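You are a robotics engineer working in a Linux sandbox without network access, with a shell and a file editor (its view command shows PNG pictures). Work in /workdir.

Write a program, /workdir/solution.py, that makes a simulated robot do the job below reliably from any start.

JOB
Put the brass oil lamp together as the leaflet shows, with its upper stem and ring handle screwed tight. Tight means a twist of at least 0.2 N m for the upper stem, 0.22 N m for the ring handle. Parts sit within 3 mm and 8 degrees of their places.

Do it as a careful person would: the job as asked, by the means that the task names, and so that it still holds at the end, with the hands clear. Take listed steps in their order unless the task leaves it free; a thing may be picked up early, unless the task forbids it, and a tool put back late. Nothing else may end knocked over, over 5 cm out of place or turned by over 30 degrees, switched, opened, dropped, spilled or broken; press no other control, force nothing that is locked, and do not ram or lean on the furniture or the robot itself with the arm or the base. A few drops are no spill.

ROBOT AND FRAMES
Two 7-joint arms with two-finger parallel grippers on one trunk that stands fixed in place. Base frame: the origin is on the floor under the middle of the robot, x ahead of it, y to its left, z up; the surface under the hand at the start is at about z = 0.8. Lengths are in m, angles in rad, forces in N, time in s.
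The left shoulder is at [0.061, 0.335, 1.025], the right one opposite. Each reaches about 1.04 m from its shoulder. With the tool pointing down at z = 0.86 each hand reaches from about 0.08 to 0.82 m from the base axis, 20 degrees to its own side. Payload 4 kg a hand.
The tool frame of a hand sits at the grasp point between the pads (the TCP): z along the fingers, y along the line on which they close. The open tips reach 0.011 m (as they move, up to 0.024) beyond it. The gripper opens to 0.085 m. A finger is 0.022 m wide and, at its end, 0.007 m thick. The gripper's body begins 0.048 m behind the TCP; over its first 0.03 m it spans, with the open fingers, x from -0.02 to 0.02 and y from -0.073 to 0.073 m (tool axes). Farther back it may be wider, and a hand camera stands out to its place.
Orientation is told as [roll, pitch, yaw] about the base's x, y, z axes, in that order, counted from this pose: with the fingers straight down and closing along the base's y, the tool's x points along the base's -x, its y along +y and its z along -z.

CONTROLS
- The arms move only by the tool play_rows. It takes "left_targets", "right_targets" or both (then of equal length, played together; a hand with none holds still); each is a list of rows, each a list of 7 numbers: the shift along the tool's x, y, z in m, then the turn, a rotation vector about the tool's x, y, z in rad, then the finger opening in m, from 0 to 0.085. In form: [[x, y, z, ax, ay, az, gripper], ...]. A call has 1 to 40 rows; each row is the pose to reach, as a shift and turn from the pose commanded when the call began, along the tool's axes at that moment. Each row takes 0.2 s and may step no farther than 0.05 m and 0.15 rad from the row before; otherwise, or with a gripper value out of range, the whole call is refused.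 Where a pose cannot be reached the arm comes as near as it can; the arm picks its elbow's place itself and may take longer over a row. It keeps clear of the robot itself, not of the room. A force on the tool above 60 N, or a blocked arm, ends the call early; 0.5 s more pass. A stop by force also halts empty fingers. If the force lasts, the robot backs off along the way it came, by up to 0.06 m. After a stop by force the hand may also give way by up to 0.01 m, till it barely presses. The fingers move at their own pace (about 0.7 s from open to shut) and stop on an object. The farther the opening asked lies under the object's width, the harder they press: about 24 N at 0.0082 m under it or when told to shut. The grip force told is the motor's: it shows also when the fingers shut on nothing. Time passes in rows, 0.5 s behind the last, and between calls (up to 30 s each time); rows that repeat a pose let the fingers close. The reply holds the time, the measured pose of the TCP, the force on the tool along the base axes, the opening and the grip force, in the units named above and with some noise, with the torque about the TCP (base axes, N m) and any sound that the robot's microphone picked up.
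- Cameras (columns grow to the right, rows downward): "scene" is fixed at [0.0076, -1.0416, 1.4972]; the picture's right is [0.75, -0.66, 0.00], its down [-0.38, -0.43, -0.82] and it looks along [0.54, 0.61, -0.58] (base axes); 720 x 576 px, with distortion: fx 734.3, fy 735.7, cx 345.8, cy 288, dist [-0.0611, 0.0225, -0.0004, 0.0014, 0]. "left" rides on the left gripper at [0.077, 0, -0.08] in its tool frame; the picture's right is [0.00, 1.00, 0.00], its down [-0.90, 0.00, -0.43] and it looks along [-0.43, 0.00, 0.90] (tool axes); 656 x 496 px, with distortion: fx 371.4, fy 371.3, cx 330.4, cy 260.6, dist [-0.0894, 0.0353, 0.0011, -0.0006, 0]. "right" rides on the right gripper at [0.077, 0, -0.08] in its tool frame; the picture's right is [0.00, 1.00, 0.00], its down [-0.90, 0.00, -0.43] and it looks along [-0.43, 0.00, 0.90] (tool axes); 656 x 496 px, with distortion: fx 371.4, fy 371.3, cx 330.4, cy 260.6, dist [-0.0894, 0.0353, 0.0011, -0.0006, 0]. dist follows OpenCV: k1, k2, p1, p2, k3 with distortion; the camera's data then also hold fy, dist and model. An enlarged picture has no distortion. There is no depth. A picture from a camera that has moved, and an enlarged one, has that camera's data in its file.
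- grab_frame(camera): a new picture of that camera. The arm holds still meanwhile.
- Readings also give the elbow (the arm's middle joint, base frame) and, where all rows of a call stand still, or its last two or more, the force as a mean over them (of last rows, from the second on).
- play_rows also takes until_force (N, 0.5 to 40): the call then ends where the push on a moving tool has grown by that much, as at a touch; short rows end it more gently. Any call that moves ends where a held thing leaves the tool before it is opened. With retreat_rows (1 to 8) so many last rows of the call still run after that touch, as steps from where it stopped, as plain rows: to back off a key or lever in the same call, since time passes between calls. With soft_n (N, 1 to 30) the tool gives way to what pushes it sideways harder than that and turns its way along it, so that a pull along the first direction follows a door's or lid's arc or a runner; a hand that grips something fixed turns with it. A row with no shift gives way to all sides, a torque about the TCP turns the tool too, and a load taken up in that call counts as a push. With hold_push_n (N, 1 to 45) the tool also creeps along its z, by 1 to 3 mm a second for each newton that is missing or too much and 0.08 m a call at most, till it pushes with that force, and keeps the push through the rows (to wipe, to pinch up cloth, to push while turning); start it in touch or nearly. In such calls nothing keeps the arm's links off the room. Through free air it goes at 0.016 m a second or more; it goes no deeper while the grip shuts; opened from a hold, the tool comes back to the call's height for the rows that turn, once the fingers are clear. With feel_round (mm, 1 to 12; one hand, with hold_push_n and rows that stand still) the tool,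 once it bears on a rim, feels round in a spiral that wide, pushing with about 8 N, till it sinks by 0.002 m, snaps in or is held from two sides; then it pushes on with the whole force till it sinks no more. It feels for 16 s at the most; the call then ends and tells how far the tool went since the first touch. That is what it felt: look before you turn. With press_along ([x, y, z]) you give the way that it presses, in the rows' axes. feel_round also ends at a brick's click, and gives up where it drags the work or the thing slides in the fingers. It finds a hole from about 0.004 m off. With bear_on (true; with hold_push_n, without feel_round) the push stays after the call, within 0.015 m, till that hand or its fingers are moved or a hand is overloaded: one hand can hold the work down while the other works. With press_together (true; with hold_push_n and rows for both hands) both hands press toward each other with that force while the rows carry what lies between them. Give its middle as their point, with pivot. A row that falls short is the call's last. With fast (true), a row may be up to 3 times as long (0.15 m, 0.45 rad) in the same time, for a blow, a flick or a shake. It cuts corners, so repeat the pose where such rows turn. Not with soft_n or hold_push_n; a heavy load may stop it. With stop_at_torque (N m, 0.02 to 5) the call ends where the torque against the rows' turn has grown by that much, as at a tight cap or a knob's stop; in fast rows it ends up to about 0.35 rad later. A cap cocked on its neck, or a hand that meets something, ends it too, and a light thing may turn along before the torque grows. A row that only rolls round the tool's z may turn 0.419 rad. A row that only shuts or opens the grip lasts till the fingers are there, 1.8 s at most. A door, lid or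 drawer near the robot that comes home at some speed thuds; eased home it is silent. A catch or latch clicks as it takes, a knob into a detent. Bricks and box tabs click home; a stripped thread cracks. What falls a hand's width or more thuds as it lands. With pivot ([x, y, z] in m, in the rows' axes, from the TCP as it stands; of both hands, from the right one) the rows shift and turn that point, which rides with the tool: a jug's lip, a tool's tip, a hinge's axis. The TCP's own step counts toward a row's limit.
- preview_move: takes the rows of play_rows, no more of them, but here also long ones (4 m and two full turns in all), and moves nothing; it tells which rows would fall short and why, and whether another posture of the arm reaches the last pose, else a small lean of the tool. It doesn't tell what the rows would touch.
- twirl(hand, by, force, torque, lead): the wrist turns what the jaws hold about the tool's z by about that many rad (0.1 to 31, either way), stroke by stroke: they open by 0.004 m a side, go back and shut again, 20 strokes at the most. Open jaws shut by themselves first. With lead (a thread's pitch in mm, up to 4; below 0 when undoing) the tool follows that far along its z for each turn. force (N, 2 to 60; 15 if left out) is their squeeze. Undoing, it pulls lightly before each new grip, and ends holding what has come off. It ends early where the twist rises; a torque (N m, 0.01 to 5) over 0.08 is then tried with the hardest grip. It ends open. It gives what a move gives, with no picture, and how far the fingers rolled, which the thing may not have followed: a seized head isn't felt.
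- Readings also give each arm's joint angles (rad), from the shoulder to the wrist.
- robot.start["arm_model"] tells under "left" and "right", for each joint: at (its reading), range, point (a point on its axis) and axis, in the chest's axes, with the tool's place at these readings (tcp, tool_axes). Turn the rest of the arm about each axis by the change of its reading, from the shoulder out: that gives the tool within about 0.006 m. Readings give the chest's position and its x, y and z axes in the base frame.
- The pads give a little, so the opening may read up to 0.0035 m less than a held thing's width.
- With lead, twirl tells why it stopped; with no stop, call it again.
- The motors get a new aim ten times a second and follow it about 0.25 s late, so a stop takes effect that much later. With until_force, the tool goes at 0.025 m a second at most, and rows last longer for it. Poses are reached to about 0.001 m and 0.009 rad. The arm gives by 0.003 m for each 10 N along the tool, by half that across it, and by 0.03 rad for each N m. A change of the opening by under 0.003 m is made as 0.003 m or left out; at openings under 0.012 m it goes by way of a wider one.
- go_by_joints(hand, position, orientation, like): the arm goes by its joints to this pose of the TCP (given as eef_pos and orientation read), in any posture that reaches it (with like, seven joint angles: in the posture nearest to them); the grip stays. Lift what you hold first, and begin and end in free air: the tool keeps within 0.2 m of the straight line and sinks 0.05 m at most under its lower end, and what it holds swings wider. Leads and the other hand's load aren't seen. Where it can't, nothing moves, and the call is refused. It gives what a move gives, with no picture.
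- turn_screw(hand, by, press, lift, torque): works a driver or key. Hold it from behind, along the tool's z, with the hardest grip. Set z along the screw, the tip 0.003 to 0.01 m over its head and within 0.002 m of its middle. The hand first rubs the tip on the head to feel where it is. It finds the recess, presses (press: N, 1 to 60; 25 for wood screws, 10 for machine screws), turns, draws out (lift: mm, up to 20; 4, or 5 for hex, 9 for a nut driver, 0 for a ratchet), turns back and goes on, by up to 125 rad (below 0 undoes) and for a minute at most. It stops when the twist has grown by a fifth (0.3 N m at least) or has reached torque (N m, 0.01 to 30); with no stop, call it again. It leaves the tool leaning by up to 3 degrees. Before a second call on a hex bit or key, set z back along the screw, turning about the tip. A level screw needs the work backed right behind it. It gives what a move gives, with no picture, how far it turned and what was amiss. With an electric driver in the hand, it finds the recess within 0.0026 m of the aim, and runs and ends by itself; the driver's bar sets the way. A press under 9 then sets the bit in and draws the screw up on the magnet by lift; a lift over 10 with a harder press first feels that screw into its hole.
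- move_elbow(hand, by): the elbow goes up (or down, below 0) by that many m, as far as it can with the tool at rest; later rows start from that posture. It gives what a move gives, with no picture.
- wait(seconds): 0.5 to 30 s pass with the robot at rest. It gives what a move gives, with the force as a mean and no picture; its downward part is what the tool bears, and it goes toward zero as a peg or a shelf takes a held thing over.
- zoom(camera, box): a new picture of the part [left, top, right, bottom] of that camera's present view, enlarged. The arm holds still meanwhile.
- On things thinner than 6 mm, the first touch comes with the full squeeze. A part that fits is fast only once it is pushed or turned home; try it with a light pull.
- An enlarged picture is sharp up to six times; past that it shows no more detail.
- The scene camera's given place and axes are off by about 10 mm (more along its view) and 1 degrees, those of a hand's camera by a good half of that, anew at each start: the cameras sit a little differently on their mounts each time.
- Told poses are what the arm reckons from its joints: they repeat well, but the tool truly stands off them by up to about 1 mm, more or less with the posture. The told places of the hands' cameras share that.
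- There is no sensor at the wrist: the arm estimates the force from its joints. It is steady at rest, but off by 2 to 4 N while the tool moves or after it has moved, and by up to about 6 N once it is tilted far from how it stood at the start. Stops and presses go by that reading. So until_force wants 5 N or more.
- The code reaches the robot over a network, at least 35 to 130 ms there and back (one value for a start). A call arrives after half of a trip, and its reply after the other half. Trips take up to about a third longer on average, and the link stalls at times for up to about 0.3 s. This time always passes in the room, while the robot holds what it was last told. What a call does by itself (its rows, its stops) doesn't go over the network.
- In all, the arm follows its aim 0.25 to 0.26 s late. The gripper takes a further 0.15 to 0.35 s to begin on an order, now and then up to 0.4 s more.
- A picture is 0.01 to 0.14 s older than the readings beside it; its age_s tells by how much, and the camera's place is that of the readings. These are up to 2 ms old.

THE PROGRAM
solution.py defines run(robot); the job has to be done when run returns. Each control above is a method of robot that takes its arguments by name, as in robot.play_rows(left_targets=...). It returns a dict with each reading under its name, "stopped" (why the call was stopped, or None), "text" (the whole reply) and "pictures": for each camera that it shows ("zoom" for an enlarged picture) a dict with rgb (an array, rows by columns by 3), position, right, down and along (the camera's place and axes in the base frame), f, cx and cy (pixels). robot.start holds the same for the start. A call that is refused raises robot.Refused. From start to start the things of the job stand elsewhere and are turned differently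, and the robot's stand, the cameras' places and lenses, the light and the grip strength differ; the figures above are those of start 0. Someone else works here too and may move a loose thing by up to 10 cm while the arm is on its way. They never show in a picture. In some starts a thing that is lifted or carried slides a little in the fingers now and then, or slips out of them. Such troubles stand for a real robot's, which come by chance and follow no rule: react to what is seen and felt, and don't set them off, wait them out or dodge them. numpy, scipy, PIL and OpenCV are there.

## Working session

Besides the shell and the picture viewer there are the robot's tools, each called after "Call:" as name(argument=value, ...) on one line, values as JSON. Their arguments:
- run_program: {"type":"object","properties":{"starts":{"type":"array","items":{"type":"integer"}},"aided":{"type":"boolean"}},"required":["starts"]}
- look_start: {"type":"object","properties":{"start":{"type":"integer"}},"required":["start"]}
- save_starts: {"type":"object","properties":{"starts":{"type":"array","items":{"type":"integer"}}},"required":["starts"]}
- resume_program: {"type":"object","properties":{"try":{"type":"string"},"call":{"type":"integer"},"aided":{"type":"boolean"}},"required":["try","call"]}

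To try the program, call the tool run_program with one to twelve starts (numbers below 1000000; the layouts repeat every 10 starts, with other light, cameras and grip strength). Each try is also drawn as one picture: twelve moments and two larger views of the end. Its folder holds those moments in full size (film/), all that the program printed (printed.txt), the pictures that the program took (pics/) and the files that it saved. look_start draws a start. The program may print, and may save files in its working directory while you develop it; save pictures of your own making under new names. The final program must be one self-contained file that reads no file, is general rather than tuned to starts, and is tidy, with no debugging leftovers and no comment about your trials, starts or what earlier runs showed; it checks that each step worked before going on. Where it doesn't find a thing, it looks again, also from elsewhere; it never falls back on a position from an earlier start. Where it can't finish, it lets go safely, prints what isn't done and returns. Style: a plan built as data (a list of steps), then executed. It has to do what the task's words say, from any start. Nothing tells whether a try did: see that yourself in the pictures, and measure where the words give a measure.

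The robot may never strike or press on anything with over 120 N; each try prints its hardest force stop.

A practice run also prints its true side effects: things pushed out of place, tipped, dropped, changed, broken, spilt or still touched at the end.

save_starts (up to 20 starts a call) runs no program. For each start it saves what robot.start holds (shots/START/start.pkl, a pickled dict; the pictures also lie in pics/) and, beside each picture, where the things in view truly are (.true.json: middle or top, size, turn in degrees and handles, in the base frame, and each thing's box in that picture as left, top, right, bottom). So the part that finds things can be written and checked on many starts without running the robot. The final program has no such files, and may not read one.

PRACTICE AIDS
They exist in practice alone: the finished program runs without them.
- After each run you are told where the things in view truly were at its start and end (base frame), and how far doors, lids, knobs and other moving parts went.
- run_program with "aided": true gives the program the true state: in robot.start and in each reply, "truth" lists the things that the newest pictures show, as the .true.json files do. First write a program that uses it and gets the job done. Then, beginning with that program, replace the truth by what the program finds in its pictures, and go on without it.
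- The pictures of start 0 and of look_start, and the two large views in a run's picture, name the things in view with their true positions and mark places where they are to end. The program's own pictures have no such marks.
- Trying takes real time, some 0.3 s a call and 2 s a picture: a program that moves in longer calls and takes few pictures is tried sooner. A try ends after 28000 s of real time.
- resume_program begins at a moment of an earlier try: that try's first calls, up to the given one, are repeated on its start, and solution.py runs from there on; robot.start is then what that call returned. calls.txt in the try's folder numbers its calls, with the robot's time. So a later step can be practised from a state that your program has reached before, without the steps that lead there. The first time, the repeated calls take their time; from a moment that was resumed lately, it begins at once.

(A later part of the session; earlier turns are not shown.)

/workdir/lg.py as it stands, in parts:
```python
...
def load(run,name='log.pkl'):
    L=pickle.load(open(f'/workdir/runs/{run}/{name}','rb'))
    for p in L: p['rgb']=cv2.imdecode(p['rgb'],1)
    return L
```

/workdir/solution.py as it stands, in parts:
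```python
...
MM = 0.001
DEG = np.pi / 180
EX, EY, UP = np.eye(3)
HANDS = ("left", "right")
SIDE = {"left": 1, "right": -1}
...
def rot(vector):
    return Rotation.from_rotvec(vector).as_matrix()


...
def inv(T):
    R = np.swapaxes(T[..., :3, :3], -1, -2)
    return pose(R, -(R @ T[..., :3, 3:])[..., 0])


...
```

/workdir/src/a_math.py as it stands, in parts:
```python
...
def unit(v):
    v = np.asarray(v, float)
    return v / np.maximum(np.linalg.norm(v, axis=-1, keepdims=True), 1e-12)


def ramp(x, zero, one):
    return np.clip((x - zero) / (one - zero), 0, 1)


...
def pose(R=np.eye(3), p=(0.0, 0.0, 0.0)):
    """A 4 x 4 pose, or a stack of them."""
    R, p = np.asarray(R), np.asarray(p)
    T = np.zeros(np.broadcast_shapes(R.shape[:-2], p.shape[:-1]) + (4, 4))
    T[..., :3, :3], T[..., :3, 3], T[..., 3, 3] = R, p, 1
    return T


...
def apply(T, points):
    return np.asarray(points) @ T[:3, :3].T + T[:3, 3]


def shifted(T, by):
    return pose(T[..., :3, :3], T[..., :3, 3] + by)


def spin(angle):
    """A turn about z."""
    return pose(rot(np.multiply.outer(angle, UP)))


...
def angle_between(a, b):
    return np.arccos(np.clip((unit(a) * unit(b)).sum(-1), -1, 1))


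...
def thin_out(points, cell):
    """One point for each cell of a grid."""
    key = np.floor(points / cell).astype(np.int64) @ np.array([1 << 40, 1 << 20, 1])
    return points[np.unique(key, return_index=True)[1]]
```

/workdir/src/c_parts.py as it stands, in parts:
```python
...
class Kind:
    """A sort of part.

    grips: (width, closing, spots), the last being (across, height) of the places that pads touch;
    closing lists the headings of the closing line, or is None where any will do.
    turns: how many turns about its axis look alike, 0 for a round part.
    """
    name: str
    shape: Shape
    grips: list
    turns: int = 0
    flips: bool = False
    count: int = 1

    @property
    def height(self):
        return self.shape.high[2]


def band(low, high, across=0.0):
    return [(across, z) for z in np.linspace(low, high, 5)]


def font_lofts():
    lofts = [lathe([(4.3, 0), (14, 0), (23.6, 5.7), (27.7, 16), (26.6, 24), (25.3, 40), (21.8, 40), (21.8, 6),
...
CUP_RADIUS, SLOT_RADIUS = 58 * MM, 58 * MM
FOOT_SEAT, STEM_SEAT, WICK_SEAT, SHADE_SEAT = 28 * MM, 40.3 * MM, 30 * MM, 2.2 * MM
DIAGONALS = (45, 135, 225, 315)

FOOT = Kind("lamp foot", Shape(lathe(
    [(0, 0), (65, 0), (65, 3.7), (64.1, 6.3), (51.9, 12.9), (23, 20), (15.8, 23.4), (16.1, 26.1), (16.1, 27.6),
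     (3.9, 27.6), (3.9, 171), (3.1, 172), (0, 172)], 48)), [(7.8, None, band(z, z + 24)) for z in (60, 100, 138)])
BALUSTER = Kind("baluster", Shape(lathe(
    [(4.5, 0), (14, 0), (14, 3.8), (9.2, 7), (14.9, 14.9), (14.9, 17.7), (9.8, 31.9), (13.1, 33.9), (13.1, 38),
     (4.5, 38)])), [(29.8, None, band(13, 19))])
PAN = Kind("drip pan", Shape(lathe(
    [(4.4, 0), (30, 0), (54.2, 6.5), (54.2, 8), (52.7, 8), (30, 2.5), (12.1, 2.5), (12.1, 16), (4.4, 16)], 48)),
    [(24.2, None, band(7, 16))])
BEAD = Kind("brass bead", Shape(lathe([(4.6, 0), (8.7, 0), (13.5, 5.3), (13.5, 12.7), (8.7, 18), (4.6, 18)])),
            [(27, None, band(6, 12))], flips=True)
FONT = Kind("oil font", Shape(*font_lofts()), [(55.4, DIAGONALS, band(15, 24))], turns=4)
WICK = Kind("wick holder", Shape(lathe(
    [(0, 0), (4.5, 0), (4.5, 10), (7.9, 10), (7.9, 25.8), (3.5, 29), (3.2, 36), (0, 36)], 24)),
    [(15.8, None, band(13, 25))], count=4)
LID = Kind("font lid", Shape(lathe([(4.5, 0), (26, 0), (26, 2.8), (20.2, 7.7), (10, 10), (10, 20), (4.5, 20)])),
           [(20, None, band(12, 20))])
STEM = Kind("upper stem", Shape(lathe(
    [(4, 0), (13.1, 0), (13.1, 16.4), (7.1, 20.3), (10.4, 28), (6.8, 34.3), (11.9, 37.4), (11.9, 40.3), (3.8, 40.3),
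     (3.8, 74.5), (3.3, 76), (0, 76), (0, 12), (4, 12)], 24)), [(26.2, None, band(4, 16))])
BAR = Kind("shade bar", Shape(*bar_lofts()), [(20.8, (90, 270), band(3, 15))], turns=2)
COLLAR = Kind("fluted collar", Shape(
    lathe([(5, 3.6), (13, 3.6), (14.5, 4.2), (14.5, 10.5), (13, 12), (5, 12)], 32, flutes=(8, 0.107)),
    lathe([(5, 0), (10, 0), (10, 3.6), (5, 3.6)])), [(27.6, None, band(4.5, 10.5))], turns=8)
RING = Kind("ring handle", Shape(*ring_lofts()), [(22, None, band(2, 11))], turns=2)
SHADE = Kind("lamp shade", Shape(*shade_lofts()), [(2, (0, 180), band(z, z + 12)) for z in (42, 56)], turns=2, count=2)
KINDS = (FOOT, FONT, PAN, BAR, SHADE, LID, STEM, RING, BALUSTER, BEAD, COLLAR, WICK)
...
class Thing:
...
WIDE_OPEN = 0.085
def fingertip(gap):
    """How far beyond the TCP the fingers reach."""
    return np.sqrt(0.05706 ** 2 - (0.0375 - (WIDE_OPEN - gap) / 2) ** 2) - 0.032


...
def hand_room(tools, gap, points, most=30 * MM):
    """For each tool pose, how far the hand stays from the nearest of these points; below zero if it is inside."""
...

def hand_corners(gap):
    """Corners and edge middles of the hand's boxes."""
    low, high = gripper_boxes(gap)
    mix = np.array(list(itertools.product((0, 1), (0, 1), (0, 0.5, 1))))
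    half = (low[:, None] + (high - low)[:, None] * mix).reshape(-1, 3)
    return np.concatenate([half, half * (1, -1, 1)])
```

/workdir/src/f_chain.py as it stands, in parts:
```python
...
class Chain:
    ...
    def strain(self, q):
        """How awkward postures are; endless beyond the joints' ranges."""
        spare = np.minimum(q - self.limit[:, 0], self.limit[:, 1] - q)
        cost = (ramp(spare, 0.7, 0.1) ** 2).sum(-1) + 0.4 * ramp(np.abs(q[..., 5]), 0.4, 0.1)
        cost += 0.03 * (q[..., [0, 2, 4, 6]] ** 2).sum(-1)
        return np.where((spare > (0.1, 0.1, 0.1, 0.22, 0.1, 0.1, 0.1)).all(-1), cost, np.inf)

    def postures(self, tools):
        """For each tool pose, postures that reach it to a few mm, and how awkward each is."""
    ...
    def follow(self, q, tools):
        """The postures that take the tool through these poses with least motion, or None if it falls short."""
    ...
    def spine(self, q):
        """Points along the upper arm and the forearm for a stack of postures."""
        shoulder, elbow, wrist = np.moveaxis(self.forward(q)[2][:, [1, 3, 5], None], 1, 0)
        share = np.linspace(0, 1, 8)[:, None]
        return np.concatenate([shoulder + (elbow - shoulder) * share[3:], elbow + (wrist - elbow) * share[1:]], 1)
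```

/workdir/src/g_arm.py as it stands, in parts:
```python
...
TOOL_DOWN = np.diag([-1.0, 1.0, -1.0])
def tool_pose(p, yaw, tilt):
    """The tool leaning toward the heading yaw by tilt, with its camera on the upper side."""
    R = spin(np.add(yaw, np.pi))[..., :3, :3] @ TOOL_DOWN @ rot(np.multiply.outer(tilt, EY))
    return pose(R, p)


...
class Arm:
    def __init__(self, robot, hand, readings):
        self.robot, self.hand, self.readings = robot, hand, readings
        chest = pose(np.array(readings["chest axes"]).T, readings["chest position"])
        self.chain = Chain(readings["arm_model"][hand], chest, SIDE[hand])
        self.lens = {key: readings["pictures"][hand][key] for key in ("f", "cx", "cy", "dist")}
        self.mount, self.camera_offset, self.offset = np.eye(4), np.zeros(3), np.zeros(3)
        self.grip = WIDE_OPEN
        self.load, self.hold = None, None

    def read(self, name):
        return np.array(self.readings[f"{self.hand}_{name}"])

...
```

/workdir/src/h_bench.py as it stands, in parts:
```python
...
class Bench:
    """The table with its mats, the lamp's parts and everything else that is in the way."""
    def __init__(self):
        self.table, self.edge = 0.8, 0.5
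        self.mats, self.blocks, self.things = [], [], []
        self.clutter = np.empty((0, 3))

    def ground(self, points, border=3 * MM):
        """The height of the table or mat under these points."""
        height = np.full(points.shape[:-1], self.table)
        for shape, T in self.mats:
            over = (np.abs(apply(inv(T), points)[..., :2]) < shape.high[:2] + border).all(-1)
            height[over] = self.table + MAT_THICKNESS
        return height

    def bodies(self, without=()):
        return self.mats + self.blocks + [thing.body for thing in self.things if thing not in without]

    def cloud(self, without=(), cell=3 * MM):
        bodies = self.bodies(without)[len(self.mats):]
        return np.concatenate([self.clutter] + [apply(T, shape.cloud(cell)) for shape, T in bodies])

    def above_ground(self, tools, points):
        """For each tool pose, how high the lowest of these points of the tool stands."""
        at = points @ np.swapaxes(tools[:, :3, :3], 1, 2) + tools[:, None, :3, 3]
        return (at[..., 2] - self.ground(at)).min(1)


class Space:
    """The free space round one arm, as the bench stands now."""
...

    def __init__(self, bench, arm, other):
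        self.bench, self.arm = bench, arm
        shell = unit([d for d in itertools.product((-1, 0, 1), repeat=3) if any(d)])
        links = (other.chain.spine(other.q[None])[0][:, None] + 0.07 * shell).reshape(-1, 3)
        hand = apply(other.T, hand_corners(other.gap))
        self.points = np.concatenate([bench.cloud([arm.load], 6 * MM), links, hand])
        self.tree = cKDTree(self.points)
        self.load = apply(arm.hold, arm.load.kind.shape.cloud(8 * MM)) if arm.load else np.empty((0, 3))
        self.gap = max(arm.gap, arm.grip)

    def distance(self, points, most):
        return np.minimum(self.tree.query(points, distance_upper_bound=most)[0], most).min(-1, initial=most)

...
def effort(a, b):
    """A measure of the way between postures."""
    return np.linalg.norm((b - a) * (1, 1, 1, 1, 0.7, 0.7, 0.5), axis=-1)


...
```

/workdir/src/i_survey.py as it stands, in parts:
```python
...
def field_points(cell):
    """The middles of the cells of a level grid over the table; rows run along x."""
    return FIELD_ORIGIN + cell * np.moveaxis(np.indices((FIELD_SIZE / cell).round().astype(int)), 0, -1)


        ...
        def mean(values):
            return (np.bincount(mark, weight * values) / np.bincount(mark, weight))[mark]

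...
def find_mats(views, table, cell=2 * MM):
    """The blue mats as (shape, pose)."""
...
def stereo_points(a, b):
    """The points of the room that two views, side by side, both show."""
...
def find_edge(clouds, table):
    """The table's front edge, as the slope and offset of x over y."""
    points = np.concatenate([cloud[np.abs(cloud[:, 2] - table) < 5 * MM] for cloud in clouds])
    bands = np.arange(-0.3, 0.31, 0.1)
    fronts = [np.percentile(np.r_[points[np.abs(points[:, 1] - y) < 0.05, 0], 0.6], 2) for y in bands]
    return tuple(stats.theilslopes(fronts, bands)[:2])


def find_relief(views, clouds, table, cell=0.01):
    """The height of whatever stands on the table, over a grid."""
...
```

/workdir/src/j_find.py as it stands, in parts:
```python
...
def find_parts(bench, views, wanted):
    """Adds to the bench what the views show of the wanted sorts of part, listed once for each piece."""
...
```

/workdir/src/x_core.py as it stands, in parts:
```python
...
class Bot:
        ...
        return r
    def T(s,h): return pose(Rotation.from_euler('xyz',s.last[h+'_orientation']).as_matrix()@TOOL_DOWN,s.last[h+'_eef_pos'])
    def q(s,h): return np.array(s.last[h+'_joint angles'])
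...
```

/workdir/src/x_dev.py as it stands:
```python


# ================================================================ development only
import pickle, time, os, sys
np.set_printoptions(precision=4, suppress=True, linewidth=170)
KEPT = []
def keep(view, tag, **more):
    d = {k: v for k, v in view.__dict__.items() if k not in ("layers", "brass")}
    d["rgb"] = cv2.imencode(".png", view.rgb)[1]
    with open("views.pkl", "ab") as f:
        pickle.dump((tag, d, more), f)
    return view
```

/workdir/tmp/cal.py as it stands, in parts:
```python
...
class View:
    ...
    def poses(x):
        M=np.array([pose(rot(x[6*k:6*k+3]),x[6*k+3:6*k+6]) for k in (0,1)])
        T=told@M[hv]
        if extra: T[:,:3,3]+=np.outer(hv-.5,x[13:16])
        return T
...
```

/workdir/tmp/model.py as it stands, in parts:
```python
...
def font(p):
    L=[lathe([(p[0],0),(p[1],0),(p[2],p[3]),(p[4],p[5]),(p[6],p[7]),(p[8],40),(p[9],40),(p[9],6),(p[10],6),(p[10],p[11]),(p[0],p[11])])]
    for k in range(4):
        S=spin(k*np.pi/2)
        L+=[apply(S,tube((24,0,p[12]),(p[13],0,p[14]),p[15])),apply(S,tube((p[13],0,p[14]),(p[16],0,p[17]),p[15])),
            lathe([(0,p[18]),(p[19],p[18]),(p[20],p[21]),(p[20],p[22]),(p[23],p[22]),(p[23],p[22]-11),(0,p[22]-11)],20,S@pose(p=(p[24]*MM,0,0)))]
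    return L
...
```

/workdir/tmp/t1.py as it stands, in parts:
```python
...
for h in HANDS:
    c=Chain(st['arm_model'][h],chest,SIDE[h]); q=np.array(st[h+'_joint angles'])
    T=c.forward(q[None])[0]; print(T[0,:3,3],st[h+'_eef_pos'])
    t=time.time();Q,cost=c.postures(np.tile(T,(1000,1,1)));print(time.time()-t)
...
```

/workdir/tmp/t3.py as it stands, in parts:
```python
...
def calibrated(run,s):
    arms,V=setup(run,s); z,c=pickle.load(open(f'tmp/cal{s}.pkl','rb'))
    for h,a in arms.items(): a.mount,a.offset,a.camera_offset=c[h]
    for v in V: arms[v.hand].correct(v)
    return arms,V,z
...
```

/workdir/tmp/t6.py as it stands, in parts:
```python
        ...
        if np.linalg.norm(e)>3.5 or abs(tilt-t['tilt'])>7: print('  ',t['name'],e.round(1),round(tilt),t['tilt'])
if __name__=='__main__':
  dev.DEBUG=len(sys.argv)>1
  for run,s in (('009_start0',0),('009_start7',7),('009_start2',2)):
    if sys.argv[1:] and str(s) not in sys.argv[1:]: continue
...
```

```bash
cd /workdir && python3 - <<'E'
s=open('src/c_parts.py').read()
s=s.replace('''    grips: (width, closing, spots), the last being (across, height) of the places that pads touch;
    closing lists the headings of the closing line, or is None where any will do.''','''    grips: (width, heading of the closing line in degrees, lowest and highest place that the pads touch).''')
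s=s.replace('''def band(low, high, across=0.0):
    return [(across, z) for z in np.linspace(low, high, 5)]


''','')
s=s.replace("DIAGONALS = (45, 135, 225, 315)\n","")
s=s.replace("[(7.8, None, band(z, z + 24)) for z in (60, 100, 138)]","[(7.8, 0, 125, 145)]")
s=s.replace("[(29.8, None, band(13, 19))]","[(29.8, 0, 13, 19)]").replace("[(24.2, None, band(7, 16))]","[(24.2, 0, 7, 16)]")
s=s.replace("[(27, None, band(6, 12))]","[(27, 0, 6, 12)]").replace("[(55.4, DIAGONALS, band(15, 24))]","[(55.4, 45, 15, 24)]")
s=s.replace("[(15.8, None, band(13, 25))]","[(15.8, 0, 13, 25)]").replace("[(20, None, band(12, 20))]","[(20, 0, 12, 20)]")
s=s.replace("[(26.2, None, band(4, 16))]","[(26.2, 0, 7, 16), (7.6, 0, 48, 62)]").replace("[(20.8, (90, 270), band(3, 15))]","[(20.8, 90, 4, 15)]")
s=s.replace("[(27.6, None, band(4.5, 10.5))]","[(29, 0, 4.5, 10.5)]")
s=s.replace("[(22, None, band(2, 11))]","[(22, 90, 3, 11), (22, 0, 2, 10), (38.4, 0, 32, 38)]")
s=s.replace("[(2, (0, 180), band(z, z + 12)) for z in (42, 56)]","[(2, 0, 50, 62)]")
open('src/c_parts.py','w').write(s)
s=open('src/h_bench.py').read()
s=s.replace("self.table, self.edge = 0.8, 0.5","self.table, self.edge = 0.8, (0.0, 0.0)")
s=s.replace('''        height = np.full(points.shape[:-1], self.table)
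''','''        height = np.where(points[..., 0] > np.polyval(self.edge, points[..., 1]) - 0.02, self.table, self.table - 0.15)
''')
s=s.replace('''        bodies = self.bodies(without)[len(self.mats):]
        return np.concatenate([self.clutter] + [apply(T, shape.cloud(cell)) for shape, T in bodies])''','''        bodies = self.bodies(without)[len(self.mats):]
        y = np.arange(-0.6, 0.6, 0.01)
        edges = [np.c_[np.polyval(self.edge, y) - 0.01, y, self.table + 0 * y]]
        edges += [apply(T, shape.edge_at[shape.edge_at[:, 2] > 0.013][::2]) for shape, T in self.mats]
        return np.concatenate([self.clutter, *edges] + [apply(T, shape.cloud(cell)) for shape, T in bodies])''')
open('src/h_bench.py','w').write(s)
E
cat > src/k_grasp.py <<'E'


# ---------------------------------------------------------------- choosing how to take a part and put it down

BACK_OFF = np.array([8, 18, 30, 45]) * MM


@functools.cache
def grasps(kind):
    """Ways to hold a sort of part: tool poses in its frame, the widths held and how poor each is."""
    rows = []
    for width, closing, low, high in np.array(kind.grips) * MM:
        tip, spots = fingertip(width), np.outer(np.linspace(low, high, 5), UP)
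        for pitch, across, depth in itertools.product(np.arange(-120, 181, 10) * DEG, (-6, 0, 6), (4, 8, 13)):
            G = pose(rot(UP * (closing / MM - 90) * DEG) @ TOOL_DOWN @ rot(pitch * EY), spots[2])
            G = G @ pose(p=(across * MM, 0, depth * MM - tip))
            x, _, z = apply(inv(G), spots).T
            touch = ramp(np.minimum(11 * MM - np.abs(x), tip - z), 0, 4.5 * MM).mean()
            if touch > 0.45:
                rows.append((G, width, 2 * (1 - touch) + 0.01 * abs(across) + 0.25 * min(abs(pitch - 44 * DEG), 1.5)))
    G, widths, costs = map(np.array, zip(*rows))
    fits = np.zeros(len(G), bool)
    for width in np.unique(widths):
        fits[widths == width] = hand_room(G[widths == width], width + 4 * MM, kind.shape.cloud(2.5 * MM), 2 * MM) > 1.5 * MM
    return G[fits], widths[fits], costs[fits]


def look_alikes(kind):
    """The turns of a sort of part that make no difference to a grip."""
    count = kind.turns if kind.turns in (2, 4) else 24
    turns = spin(np.arange(count) * 2 * np.pi / count)
    return np.r_[turns, turns @ upside_down(kind)] if kind.flips else turns


def upside_down(kind):
    return pose(np.diag([1.0, -1.0, -1.0]), UP * kind.height)


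@dataclass
class Stance:
    """How the hand stands at a part: it comes or goes open by way of back, and laden by way of above."""
    cost: float
    tool: np.ndarray
    part: np.ndarray
    opening: float
    back: np.ndarray
    above: np.ndarray
    q_back: np.ndarray
    q_above: np.ndarray


class Stances:
    """All the ways in which one arm can hold a part at any of some poses, with a straight rise from there."""

    def __init__(self, bench, arm, thing, poses, rise, holds, widths, extra=0.0):
        self.bench, self.arm, self.kind = bench, arm, thing.kind
        self.poses, self.rise, self.widths = poses, rise, widths
        self.tools = poses @ holds[:, None]
        self.rough = np.full(self.tools.shape[:2], np.inf)
        for n, tools in enumerate(self.tools):
            clear = bench.above_ground(tools, hand_corners(widths[n] + 4 * MM))
            some = clear > 1.5 * MM
            if some.any():
                self.rough[n, some] = self.reaches(tools[some])[1].min(1) + 0.8 * ramp(clear[some], 5 * MM, 1.5 * MM) ** 2
        self.rough += extra
        self.bound = self.rough.min(1)
        centre = apply(poses[0], thing.kind.shape.middle)
        points = np.concatenate([bench.cloud([thing]), Space.of_arm(arm.other)])
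        away = np.linalg.norm(points - centre, axis=1) - np.linalg.norm(poses[:, :3, 3] - poses[0, :3, 3], axis=1).max()
        self.points = np.r_[points[away < 0.08], thin_out(points[(away >= 0.08) & (away < 0.45)], 8 * MM)]
        self.tree = cKDTree(self.points)

    def reaches(self, tools):
        q, low = self.arm.chain.postures(tools)
        high = self.arm.chain.postures(shifted(tools, UP * self.rise))[1]
        return q, (low + high) / 2 + 0.08 * effort(q, self.arm.q)

    def best(self, n):
        """The best stance with the n-th hold, or None."""
        options = np.argsort(self.rough[n])[:np.isfinite(self.rough[n]).sum()]
        room = hand_room(self.tools[n, options], self.widths[n] + 6 * MM, self.points, 10 * MM)
        costs = np.where(room > 1.5 * MM, self.rough[n, options] + self.cramped(room), np.inf)
        best = None
        for k in np.argsort(costs)[:4]:
            if costs[k] < (best.cost if best else np.inf):
                stance = self.checked(n, options[k])
                best = stance if stance and (not best or stance.cost < best.cost) else best
        return best

    @staticmethod
    def cramped(room):
        return ramp(room, 10 * MM, 1.5 * MM) ** 2

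    def checked(self, n, k):
        tool, width, chain = self.tools[n, k], self.widths[n], self.arm.chain
        above = shifted(tool, np.outer(np.linspace(0, self.rise, 2 + int(self.rise / 0.015)), UP))
        laden = hand_room(above, width, self.points, 10 * MM).min()
        own = apply(self.poses[k], self.kind.shape.cloud(3 * MM))
        ways = []
        for spare, way in itertools.product((18 * MM, 11 * MM, 6 * MM), (-tool[:3, 2], UP)):
            opening, back = min(width + spare, WIDE_OPEN), shifted(tool, np.outer(np.r_[0, BACK_OFF], way))
            room = min(hand_room(back, opening, self.points, 10 * MM).min(), hand_room(back[1:], opening, own, 3 * MM).min() * 4,
                       self.bench.above_ground(back, hand_corners(opening)).min() * 3, laden)
            ways.append((self.cramped(room) + 0.7 * ramp(spare, 18 * MM, 6 * MM) ** 2 + 0.1 * (way is UP), room, opening, back))
            if room >= min(laden, 9 * MM):
                break
        ways = [way for way in ways if way[1] > 1.5 * MM]
        (q,), (costs,) = self.reaches(tool[None])
        for start in q[np.argsort(costs)[:min(3, np.isfinite(costs).sum())]] if ways else ():
            cost, _, opening, back = min(ways, key=lambda way: way[0])
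            rising = chain.follow(start, above[[0, len(above) // 2, -1]])
            leaving = None if rising is None else chain.follow(rising[0], back[-1:])
            if leaving is not None and np.isfinite(chain.strain(np.r_[rising, leaving])).all():
                if self.tree.query(chain.spine(np.r_[rising, leaving]), distance_upper_bound=0.08)[0].min() > 0.07:
                    return Stance(self.rough[n, k] + cost, tool, self.poses[k], opening, back[-1], above[-1], leaving[-1], rising[-1])
        return None


@dataclass
class Goal:
    """Poses at which a part may end, how far above them it sets out, and what each costs."""
    poses: np.ndarray
    rise: float
    extra: np.ndarray | float = 0.0
    lean: float = np.pi


@dataclass
class Transfer:
    cost: float
    arm: Arm
    width: float
    pick: Stance
    place: Stance


def plan_transfer(bench, arm, thing, goal, beat=np.inf):
    """The best way for one arm to take a thing to a goal, or None."""
    holds, widths, costs = grasps(thing.kind)
    some = angle_between(holds[:, :3, 2], -UP) <= goal.lean
    holds, widths, costs = holds[some], widths[some], costs[some]
    lever = np.cross(thing.T[2, :3], thing.kind.shape.cloud(3 * MM).mean(0) - holds[:, :3, 3])
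    costs = costs + np.linalg.norm(lever, axis=1) / 0.05 * (abs(thing.T[2, 2]) < 0.8)
    picks = Stances(bench, arm, thing, thing.T @ look_alikes(thing.kind), 0.035, holds, widths)
    some = np.nonzero(np.isfinite(picks.bound))[0]
    if not len(some):
        return None
    places = Stances(bench, arm, thing, goal.poses, goal.rise, holds[some], widths[some], goal.extra)
    bound, best = (costs + picks.bound)[some] + places.bound, None
    for m in np.argsort(bound):
        if bound[m] >= beat:
            break
        n = some[m]
        place = places.best(m)
        pick = place and bound[m] - places.bound[m] + place.cost < beat and picks.best(n)
        if pick and costs[n] + pick.cost + place.cost < beat:
            best = Transfer(costs[n] + pick.cost + place.cost, arm, widths[n], pick, place)
            beat = best.cost - 0.1
    return best
E
python3 - <<'E'
s=open('/workdir/src/h_bench.py').read()
s=s.replace('''    def __init__(self, bench, arm, other):
        self.bench, self.arm = bench, arm
        shell = unit([d for d in itertools.product((-1, 0, 1), repeat=3) if any(d)])
        links = (other.chain.spine(other.q[None])[0][:, None] + 0.07 * shell).reshape(-1, 3)
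        hand = apply(other.T, hand_corners(other.gap))
        self.points = np.concatenate([bench.cloud([arm.load], 6 * MM), links, hand])
''','''    def __init__(self, bench, arm):
        self.bench, self.arm = bench, arm
        self.points = np.concatenate([bench.cloud([arm.load], 6 * MM), self.of_arm(arm.other)])
''')
s=s.replace('''    def distance(self, points, most):''','''    @staticmethod
    def of_arm(arm):
        """Points round an arm and its hand, with room to spare."""
        shell = unit([d for d in itertools.product((-1, 0, 1), repeat=3) if any(d)])
        links = arm.chain.spine(arm.q[None])[0][:, None] + 0.08 * shell
        hand = apply(arm.T, hand_corners(arm.gap))[::3, None] + 0.025 * shell[::3]
        return thin_out(np.concatenate([links.reshape(-1, 3), hand.reshape(-1, 3)]), 0.015)

    def distance(self, points, most):''')
open('/workdir/src/h_bench.py','w').write(s)
s=open('/workdir/src/c_parts.py').read()
s=s.replace("def hand_corners(gap):","@functools.lru_cache(64)\ndef hand_corners(gap):")
open('/workdir/src/c_parts.py','w').write(s)
s=open('/workdir/src/g_arm.py').read()
s=s.replace("self.load, self.hold = None, None","self.load = self.hold = self.other = None")
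open('/workdir/src/g_arm.py','w').write(s)
s=open('/workdir/src/i_survey.py').read()
s+='''

def clutter_points(bench, relief, cell=0.01):
    """Points over the things in the relief that are neither mats nor parts of the lamp."""
    at = np.dstack([field_points(cell) + cell / 2, bench.table + relief])
    tall = at[..., 2] > bench.ground(at, 0.015) + 0.018
    parts = cKDTree(np.concatenate([apply(thing.T, thing.kind.shape.cloud(6 * MM)) for thing in bench.things]))
    tall &= parts.query(at, distance_upper_bound=0.03)[0] > 0.022
    labels = ndimage.label(tall, np.ones((3, 3)))[0]
    tall &= np.bincount(labels.ravel())[labels] >= 5
    height = np.where(tall, relief + cell / 2, 0)
    low = np.maximum(ndimage.minimum_filter(height, 3), cell / 2)
    columns = [np.c_[np.tile(spot[:2], (len(z), 1)), bench.table + z]
               for spot, a, b in zip(at[tall], low[tall], height[tall]) for z in [np.arange(b, a - cell / 2, -cell)]]
    return np.concatenate([np.empty((0, 3)), *columns])
'''
open('/workdir/src/i_survey.py','w').write(s)
E
cat > tmp/t7.py <<'E'
from tmp.t6 import *
def world(run,s):
    arms,V,z=calibrated(run,s)
    arms['left'].other,arms['right'].other=arms['right'],arms['left']
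    for h,a in arms.items():
        T=tool_pose((.36,.45*SIDE[h],1.15),0,25*DEG);Q,c=a.chain.postures(T[None]);q=Q[0,c[0].argmin()]
        a.readings[h+'_joint angles']=q;a.readings[h+'_eef_pos']=T[:3,3];a.readings[h+'_orientation']=Rotation.from_matrix(T[:3,:3]@TOOL_DOWN).as_euler('xyz')
    b=Bench();b.table=z;b.mats=find_mats(V[::2],z)
    f=f'tmp/w{s}.pkl'
    if not os.path.exists(f):
        find_parts(b,V[::2],[k for k in KINDS for _ in range(k.count)])
        C=[stereo_points(a,c) for a,c in zip(V[::2],V[1::2])];b.edge=find_edge(C,z);b.clutter=clutter_points(b,find_relief(V[::2],C,z))
        pickle.dump((b.edge,b.clutter,[(t.kind.name,t.T) for t in b.things]),open(f,'wb'))
    b.edge,b.clutter,T=pickle.load(open(f,'rb'));b.things=[Thing(KIND[n],t) for n,t in T]
    return b,arms
def desc(st):
    T=st.tool;z=T[:3,2]
    return 'tilt %4.0f az %4.0f camz %5.2f open %2.0f c %.2f'%(np.degrees(np.arccos(-z[2])),np.degrees(np.arctan2(z[1],z[0])),T[2,0],st.opening*1000,st.cost)
if __name__=='__main__':
  for run,s in (('009_start0',0),('009_start7',7),('009_start2',2)):
    b,arms=world(run,s);print(run,len(b.clutter))
    foot=[t for t in b.things if t.kind is FOOT][0]
    foot.T[0,3]=b.edge[1]+.08
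    z=FOOT_SEAT
    for k in (BALUSTER,PAN,BEAD,FONT,WICK,LID,STEM,BAR,COLLAR,RING,SHADE):
        th=[t for t in b.things if t.kind is k][0]
        P=foot.T@pose(p=UP*z);top=.172 if z<.165 else .236
        yaws=spin(np.arange(24)*np.pi/12)
        if k is WICK: g=Goal(font.T@pose(p=(CUP_RADIUS,0,WICK_SEAT))@yaws,.025)
        elif k is SHADE: g=Goal(bar.T@pose(p=(SLOT_RADIUS,0,SHADE_SEAT))@yaws[::12],.025)
        elif k is BAR: g=Goal(np.concatenate([shifted(P@yaws[::6],UP*d) for d in (0,.003)]),top-z+.012,np.repeat([0,.5],4))
        else: g=Goal(P@yaws,top-z+.012)
        if k in (STEM,RING): g.lean=.01
        for stage in (0,1,2):
          for h in HANDS:
            t=time.time();p=plan_transfer(b,arms[h],th,g if stage!=1 else Goal(shifted(yaws,(.56,-.19,.8145)),.03))
            print('%-14s'%k.name,stage,h[0],'%.1fs'%(time.time()-t),p and '%.2f w%2.0f | %s | %s'%(p.cost,p.width*1000,desc(p.pick),desc(p.place)))
          if k not in (STEM,RING): break
          if stage==1: th.T=pose(p=(.56,-.19,.8145))
        th.T=g.poses[0]
        if k is FONT: font=th
        if k is BAR: bar=th
        if k not in (WICK,SHADE): z+=STEM_SEAT if k is STEM else k.height
E
python3 -m tmp.t7 | grep -v None | cut -c1-150
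```

```text
009_start0 5495
baluster       0 l 2.7s 1.04 w30 | tilt   50 az -103 camz  0.77 open 48 c 0.37 | tilt   50 az -103 camz  0.77 open 48 c 0.37
baluster       0 r 1.9s 0.93 w30 | tilt   50 az   32 camz  0.77 open 48 c 0.25 | tilt   50 az  108 camz  0.77 open 48 c 0.38
drip pan       0 l 1.2s 1.41 w24 | tilt   30 az  -45 camz  0.49 open 42 c 0.22 | tilt   30 az  -73 camz  0.50 open 42 c 0.42
drip pan       0 r 0.3s 1.40 w24 | tilt   40 az   61 camz  0.64 open 42 c 0.17 | tilt   40 az   78 camz  0.64 open 42 c 0.55
brass bead     0 l 3.0s 1.98 w27 | tilt   11 az   24 camz -0.17 open 45 c 0.39 | tilt   80 az  -88 camz  0.99 open 45 c 0.82
brass bead     0 r 4.8s 2.05 w27 | tilt   11 az   24 camz -0.17 open 45 c 0.37 | tilt   80 az   77 camz  0.98 open 45 c 0.91
oil font       0 l 1.3s 0.48 w55 | tilt   20 az   -0 camz  0.35 open 73 c 0.16 | tilt   20 az  -58 camz  0.34 open 73 c 0.14
oil font       0 r 0.2s 0.53 w55 | tilt   20 az   89 camz  0.34 open 73 c 0.22 | tilt   20 az   63 camz  0.34 open 73 c 0.14
wick holder    0 l 1.9s 1.79 w16 | tilt   20 az  -60 camz  0.34 open 34 c 0.18 | tilt   20 az  -43 camz  0.34 open 34 c 0.71
wick holder    0 r 1.2s 1.84 w16 | tilt   30 az   75 camz  0.50 open 34 c 0.23 | tilt   30 az   47 camz  0.50 open 34 c 0.77
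upper stem     1 r 0.8s 2.49 w 8 | tilt   15 az  -70 camz -0.22 open 26 c 0.98 | tilt   80 az   75 camz  0.98 open 26 c 0.40
upper stem     2 r 0.1s 0.53 w 8 | tilt    0 az    0 camz  0.00 open 26 c 0.13 | tilt    0 az -157 camz -0.00 open 26 c 0.21
shade bar      0 r 0.4s 1.65 w21 | tilt   10 az   29 camz  0.17 open 39 c 0.17 | tilt   10 az    2 camz  0.17 open 39 c 0.61
fluted collar  0 l 0.7s 1.95 w29 | tilt   40 az  -43 camz  0.64 open 47 c 0.87 | tilt   40 az  -43 camz  0.64 open 47 c 0.56
fluted collar  0 r 0.7s 1.39 w29 | tilt   10 az  -28 camz  0.17 open 47 c 0.22 | tilt   10 az   48 camz  0.17 open 47 c 0.44
ring handle    2 r 0.1s 0.83 w38 | tilt    0 az    0 camz  0.00 open 56 c 0.26 | tilt    0 az -157 camz -0.00 open 56 c 0.38
lamp shade     0 l 0.9s 1.81 w 2 | tilt   60 az  -88 camz  0.87 open 20 c 0.84 | tilt   60 az  -88 camz  0.87 open 20 c 0.25
lamp shade     0 r 0.3s 0.74 w 2 | tilt   30 az  -88 camz  0.50 open 20 c 0.38 | tilt   30 az   93 camz  0.50 open 20 c 0.30
009_start7 6304
baluster       0 l 2.0s 1.00 w30 | tilt   50 az   59 camz  0.77 open 48 c 0.34 | tilt   50 az -106 camz  0.77 open 48 c 0.36
baluster       0 r 2.0s 0.99 w30 | tilt   50 az   29 camz  0.77 open 48 c 0.32 | tilt   50 az  104 camz  0.77 open 48 c 0.37
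drip pan       0 l 0.6s 1.42 w24 | tilt   30 az  -15 camz  0.49 open 42 c 0.24 | tilt   30 az  -61 camz  0.50 open 42 c 0.41
drip pan       0 r 0.3s 1.76 w24 | tilt   50 az   45 camz  0.76 open 42 c 0.55 | tilt   50 az  104 camz  0.77 open 42 c 0.60
brass bead     0 l 4.5s 2.26 w27 | tilt    7 az   33 camz  0.12 open 45 c 0.64 | tilt   50 az -106 camz  0.77 open 45 c 0.88
brass bead     0 r 4.2s 2.31 w27 | tilt    7 az   33 camz  0.12 open 45 c 0.67 | tilt   50 az   74 camz  0.77 open 45 c 0.91
oil font       0 l 0.2s 0.46 w55 | tilt   20 az    0 camz  0.34 open 73 c 0.16 | tilt   20 az  -46 camz  0.34 open 73 c 0.14
oil font       0 r 0.1s 0.78 w55 | tilt   30 az    0 camz  0.50 open 73 c 0.32 | tilt   30 az   44 camz  0.50 open 73 c 0.13
wick holder    0 l 5.5s 2.13 w16 | tilt   30 az  -89 camz  0.50 open 34 c 0.50 | tilt   30 az  -46 camz  0.50 open 34 c 0.79
font lid       0 r 0.2s 1.28 w20 | tilt   10 az   31 camz  0.17 open 38 c 0.14 | tilt   10 az   30 camz  0.17 open 38 c 0.34
upper stem     2 r 0.1s 0.75 w 8 | tilt    0 az    0 camz  0.00 open 26 c 0.12 | tilt    0 az  160 camz -0.00 open 26 c 0.44
shade bar      0 r 0.2s 1.72 w21 | tilt   20 az    8 camz  0.34 open 39 c 0.17 | tilt   20 az   89 camz  0.34 open 39 c 0.66
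fluted collar  0 l 0.9s 2.03 w29 | tilt   30 az   -9 camz  0.50 open 47 c 0.90 | tilt   30 az  -46 camz  0.50 open 47 c 0.53
fluted collar  0 r 0.9s 1.70 w29 | tilt   10 az   -9 camz  0.17 open 47 c 0.50 | tilt   10 az   45 camz  0.17 open 47 c 0.47
ring handle    2 r 0.7s 2.96 w22 | tilt    0 az    0 camz  0.00 open 40 c 0.61 | tilt    0 az  160 camz  0.00 open 40 c 1.43
lamp shade     0 r 0.3s 1.43 w 2 | tilt   20 az   91 camz  0.34 open 20 c 0.68 | tilt   20 az   89 camz  0.34 open 20 c 0.64
009_start2 5923
baluster       0 l 2.0s 1.02 w30 | tilt   50 az   59 camz  0.77 open 48 c 0.35 | tilt   50 az -105 camz  0.77 open 48 c 0.36
baluster       0 r 1.9s 0.93 w30 | tilt   50 az   44 camz  0.77 open 48 c 0.26 | tilt   50 az  106 camz  0.77 open 48 c 0.37
drip pan       0 l 0.4s 1.37 w24 | tilt   30 az   17 camz  0.49 open 42 c 0.19 | tilt   30 az  -60 camz  0.50 open 42 c 0.40
drip pan       0 r 0.3s 1.42 w24 | tilt   40 az   47 camz  0.64 open 42 c 0.22 | tilt   40 az   76 camz  0.64 open 42 c 0.53
brass bead     0 l 6.8s 2.38 w27 | tilt    7 az    1 camz -0.12 open 45 c 0.79 | tilt   60 az    0 camz  0.86 open 45 c 0.95
brass bead     0 r 6.0s 2.50 w27 | tilt    7 az    1 camz -0.12 open 45 c 0.91 | tilt   60 az  105 camz  0.87 open 45 c 0.96
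oil font       0 l 0.3s 0.47 w55 | tilt   20 az   -0 camz  0.34 open 73 c 0.16 | tilt   20 az  -45 camz  0.34 open 73 c 0.14
oil font       0 r 0.1s 0.73 w55 | tilt   30 az   -1 camz  0.50 open 73 c 0.27 | tilt   30 az   46 camz  0.50 open 73 c 0.13
wick holder    0 l 1.2s 1.68 w16 | tilt   10 az  -16 camz  0.17 open 34 c 0.12 | tilt   10 az  -46 camz  0.17 open 34 c 0.60
wick holder    0 r 2.0s 1.88 w16 | tilt   30 az   44 camz  0.50 open 34 c 0.27 | tilt   30 az   46 camz  0.50 open 34 c 0.77
font lid       0 r 0.2s 1.27 w20 | tilt   10 az   29 camz  0.18 open 38 c 0.13 | tilt   10 az   32 camz  0.17 open 38 c 0.34
upper stem     2 r 0.1s 0.71 w 8 | tilt    0 az    0 camz  0.00 open 26 c 0.12 | tilt    0 az  164 camz -0.00 open 26 c 0.40
fluted collar  0 l 0.5s 2.25 w29 | tilt   40 az  -51 camz  0.64 open 47 c 1.17 | tilt   40 az  -45 camz  0.64 open 47 c 0.56
fluted collar  0 r 0.6s 1.39 w29 | tilt   20 az   39 camz  0.34 open 47 c 0.23 | tilt   20 az   46 camz  0.34 open 47 c 0.48
ring handle    2 r 0.1s 1.24 w38 | tilt    0 az    0 camz  0.00 open 56 c 0.27 | tilt    0 az  164 camz -0.00 open 56 c 0.72
lamp shade     0 l 0.2s 0.88 w 2 | tilt   70 az  -89 camz  0.94 open 20 c 0.47 | tilt   70 az  -90 camz  0.94 open 20 c 0.30
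lamp shade     0 r 0.3s 0.59 w 2 | tilt   40 az   91 camz  0.64 open 20 c 0.34 | tilt   40 az   91 camz  0.64 open 20 c 0.23
```

```bash
cd /workdir && ls -la . src tmp && wc -l src/*.py && cat build.sh
```

```text
.:
total 100
drwxr-xr-x  9 agent agent  4096 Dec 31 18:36 .
drwxr-xr-x 22 root  root   4096 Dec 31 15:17 ..
drwxr-xr-x  2 agent agent  4096 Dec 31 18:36 __pycache__
-rwxr-xr-x  1 agent agent   262 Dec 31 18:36 build.sh
-rw-r--r--  1 agent agent  1920 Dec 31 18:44 dev.py
-rw-r--r--  1 agent agent   244 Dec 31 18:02 lg.py
-rw-r--r--  1 agent agent   610 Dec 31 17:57 mont.py
drwxr-xr-x  2 agent agent  4096 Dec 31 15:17 pics
drwxr-xr-x 15 agent agent  4096 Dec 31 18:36 runs
drwxr-xr-x 12 agent agent  4096 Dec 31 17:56 shots
-rw-r--r--  1 agent agent 40770 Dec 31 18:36 solution.py
drwxr-xr-x  2 agent agent  4096 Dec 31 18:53 src
drwxr-xr-x  3 agent agent  4096 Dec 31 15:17 start0
drwxr-xr-x  2 agent agent  4096 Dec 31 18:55 tmp
-rw-r--r--  1 agent agent   626 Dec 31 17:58 truths.py

src:
total 104
drwxr-xr-x 2 agent agent  4096 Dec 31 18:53 .
drwxr-xr-x 9 agent agent  4096 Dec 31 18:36 ..
-rw-r--r-- 1 agent agent  2264 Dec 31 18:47 a_math.py
-rw-r--r-- 1 agent agent  3957 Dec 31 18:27 b_shapes.py
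-rw-r--r-- 1 agent agent  7070 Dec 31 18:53 c_parts.py
-rw-r--r-- 1 agent agent  3069 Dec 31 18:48 d_view.py
-rw-r--r-- 1 agent agent  6862 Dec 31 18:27 e_fit.py
-rw-r--r-- 1 agent agent  4921 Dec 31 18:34 f_chain.py
-rw-r--r-- 1 agent agent  4915 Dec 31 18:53 g_arm.py
-rw-r--r-- 1 agent agent  7143 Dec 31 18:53 h_bench.py
-rw-r--r-- 1 agent agent 10644 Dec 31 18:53 i_survey.py
-rw-r--r-- 1 agent agent 10554 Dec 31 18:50 j_find.py
-rw-r--r-- 1 agent agent  7515 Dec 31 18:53 k_grasp.py
-rw-r--r-- 1 agent agent  6261 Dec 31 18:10 x_core.py
-rw-r--r-- 1 agent agent   441 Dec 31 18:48 x_dev.py

tmp:
total 10068
drwxr-xr-x 2 agent agent    4096 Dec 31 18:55 .
drwxr-xr-x 9 agent agent    4096 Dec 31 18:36 ..
-rw-r--r-- 1 agent agent  482578 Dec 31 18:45 a.png
-rw-r--r-- 1 agent agent 1710869 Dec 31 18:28 b.png
-rw-r--r-- 1 agent agent 1812859 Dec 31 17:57 c.png
-rw-r--r-- 1 agent agent    4576 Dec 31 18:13 cal.py
-rw-r--r-- 1 agent agent     709 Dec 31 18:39 cal0.pkl
-rw-r--r-- 1 agent agent     709 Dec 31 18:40 cal2.pkl
-rw-r--r-- 1 agent agent     709 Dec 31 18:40 cal7.pkl
-rw-r--r-- 1 agent agent    1298 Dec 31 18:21 e1.py
-rw-r--r-- 1 agent agent    1150 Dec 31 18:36 e2.py
-rw-r--r-- 1 agent agent 2982404 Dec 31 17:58 left.png
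-rw-r--r-- 1 agent agent    6312 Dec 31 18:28 model.py
-rw-r--r-- 1 agent agent 2798996 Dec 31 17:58 right.png
-rw-r--r-- 1 agent agent     696 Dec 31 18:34 t1.py
-rw-r--r-- 1 agent agent     734 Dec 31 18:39 t2.py
-rw-r--r-- 1 agent agent    1408 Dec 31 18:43 t3.py
-rw-r--r-- 1 agent agent    1657 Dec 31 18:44 t4.py
-rw-r--r-- 1 agent agent     614 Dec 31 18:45 t5.py
-rw-r--r-- 1 agent agent    1146 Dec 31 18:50 t6.py
-rw-r--r-- 1 agent agent    2551 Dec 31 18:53 t7.py
-rw-r--r-- 1 agent agent  134851 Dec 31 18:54 w0.pkl
-rw-r--r-- 1 agent agent  145123 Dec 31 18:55 w2.pkl
-rw-r--r-- 1 agent agent  154267 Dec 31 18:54 w7.pkl
   91 src/a_math.py
   79 src/b_shapes.py
  163 src/c_parts.py
   61 src/d_view.py
  125 src/e_fit.py
   89 src/f_chain.py
  119 src/g_arm.py
  144 src/h_bench.py
  197 src/i_survey.py
  188 src/j_find.py
  159 src/k_grasp.py
  121 src/x_core.py
   12 src/x_dev.py
 1548 total
#!/bin/bash
# usage: build.sh [experiment.py]  (no argument: the final program)
cd /workdir
if [ -n "$1" ]; then cat src/[a-w]_*.py src/x_dev.py "$@" > solution.py; else cat src/[a-w]_*.py > solution.py; fi
python3 -m py_compile solution.py && wc -l solution.py
```

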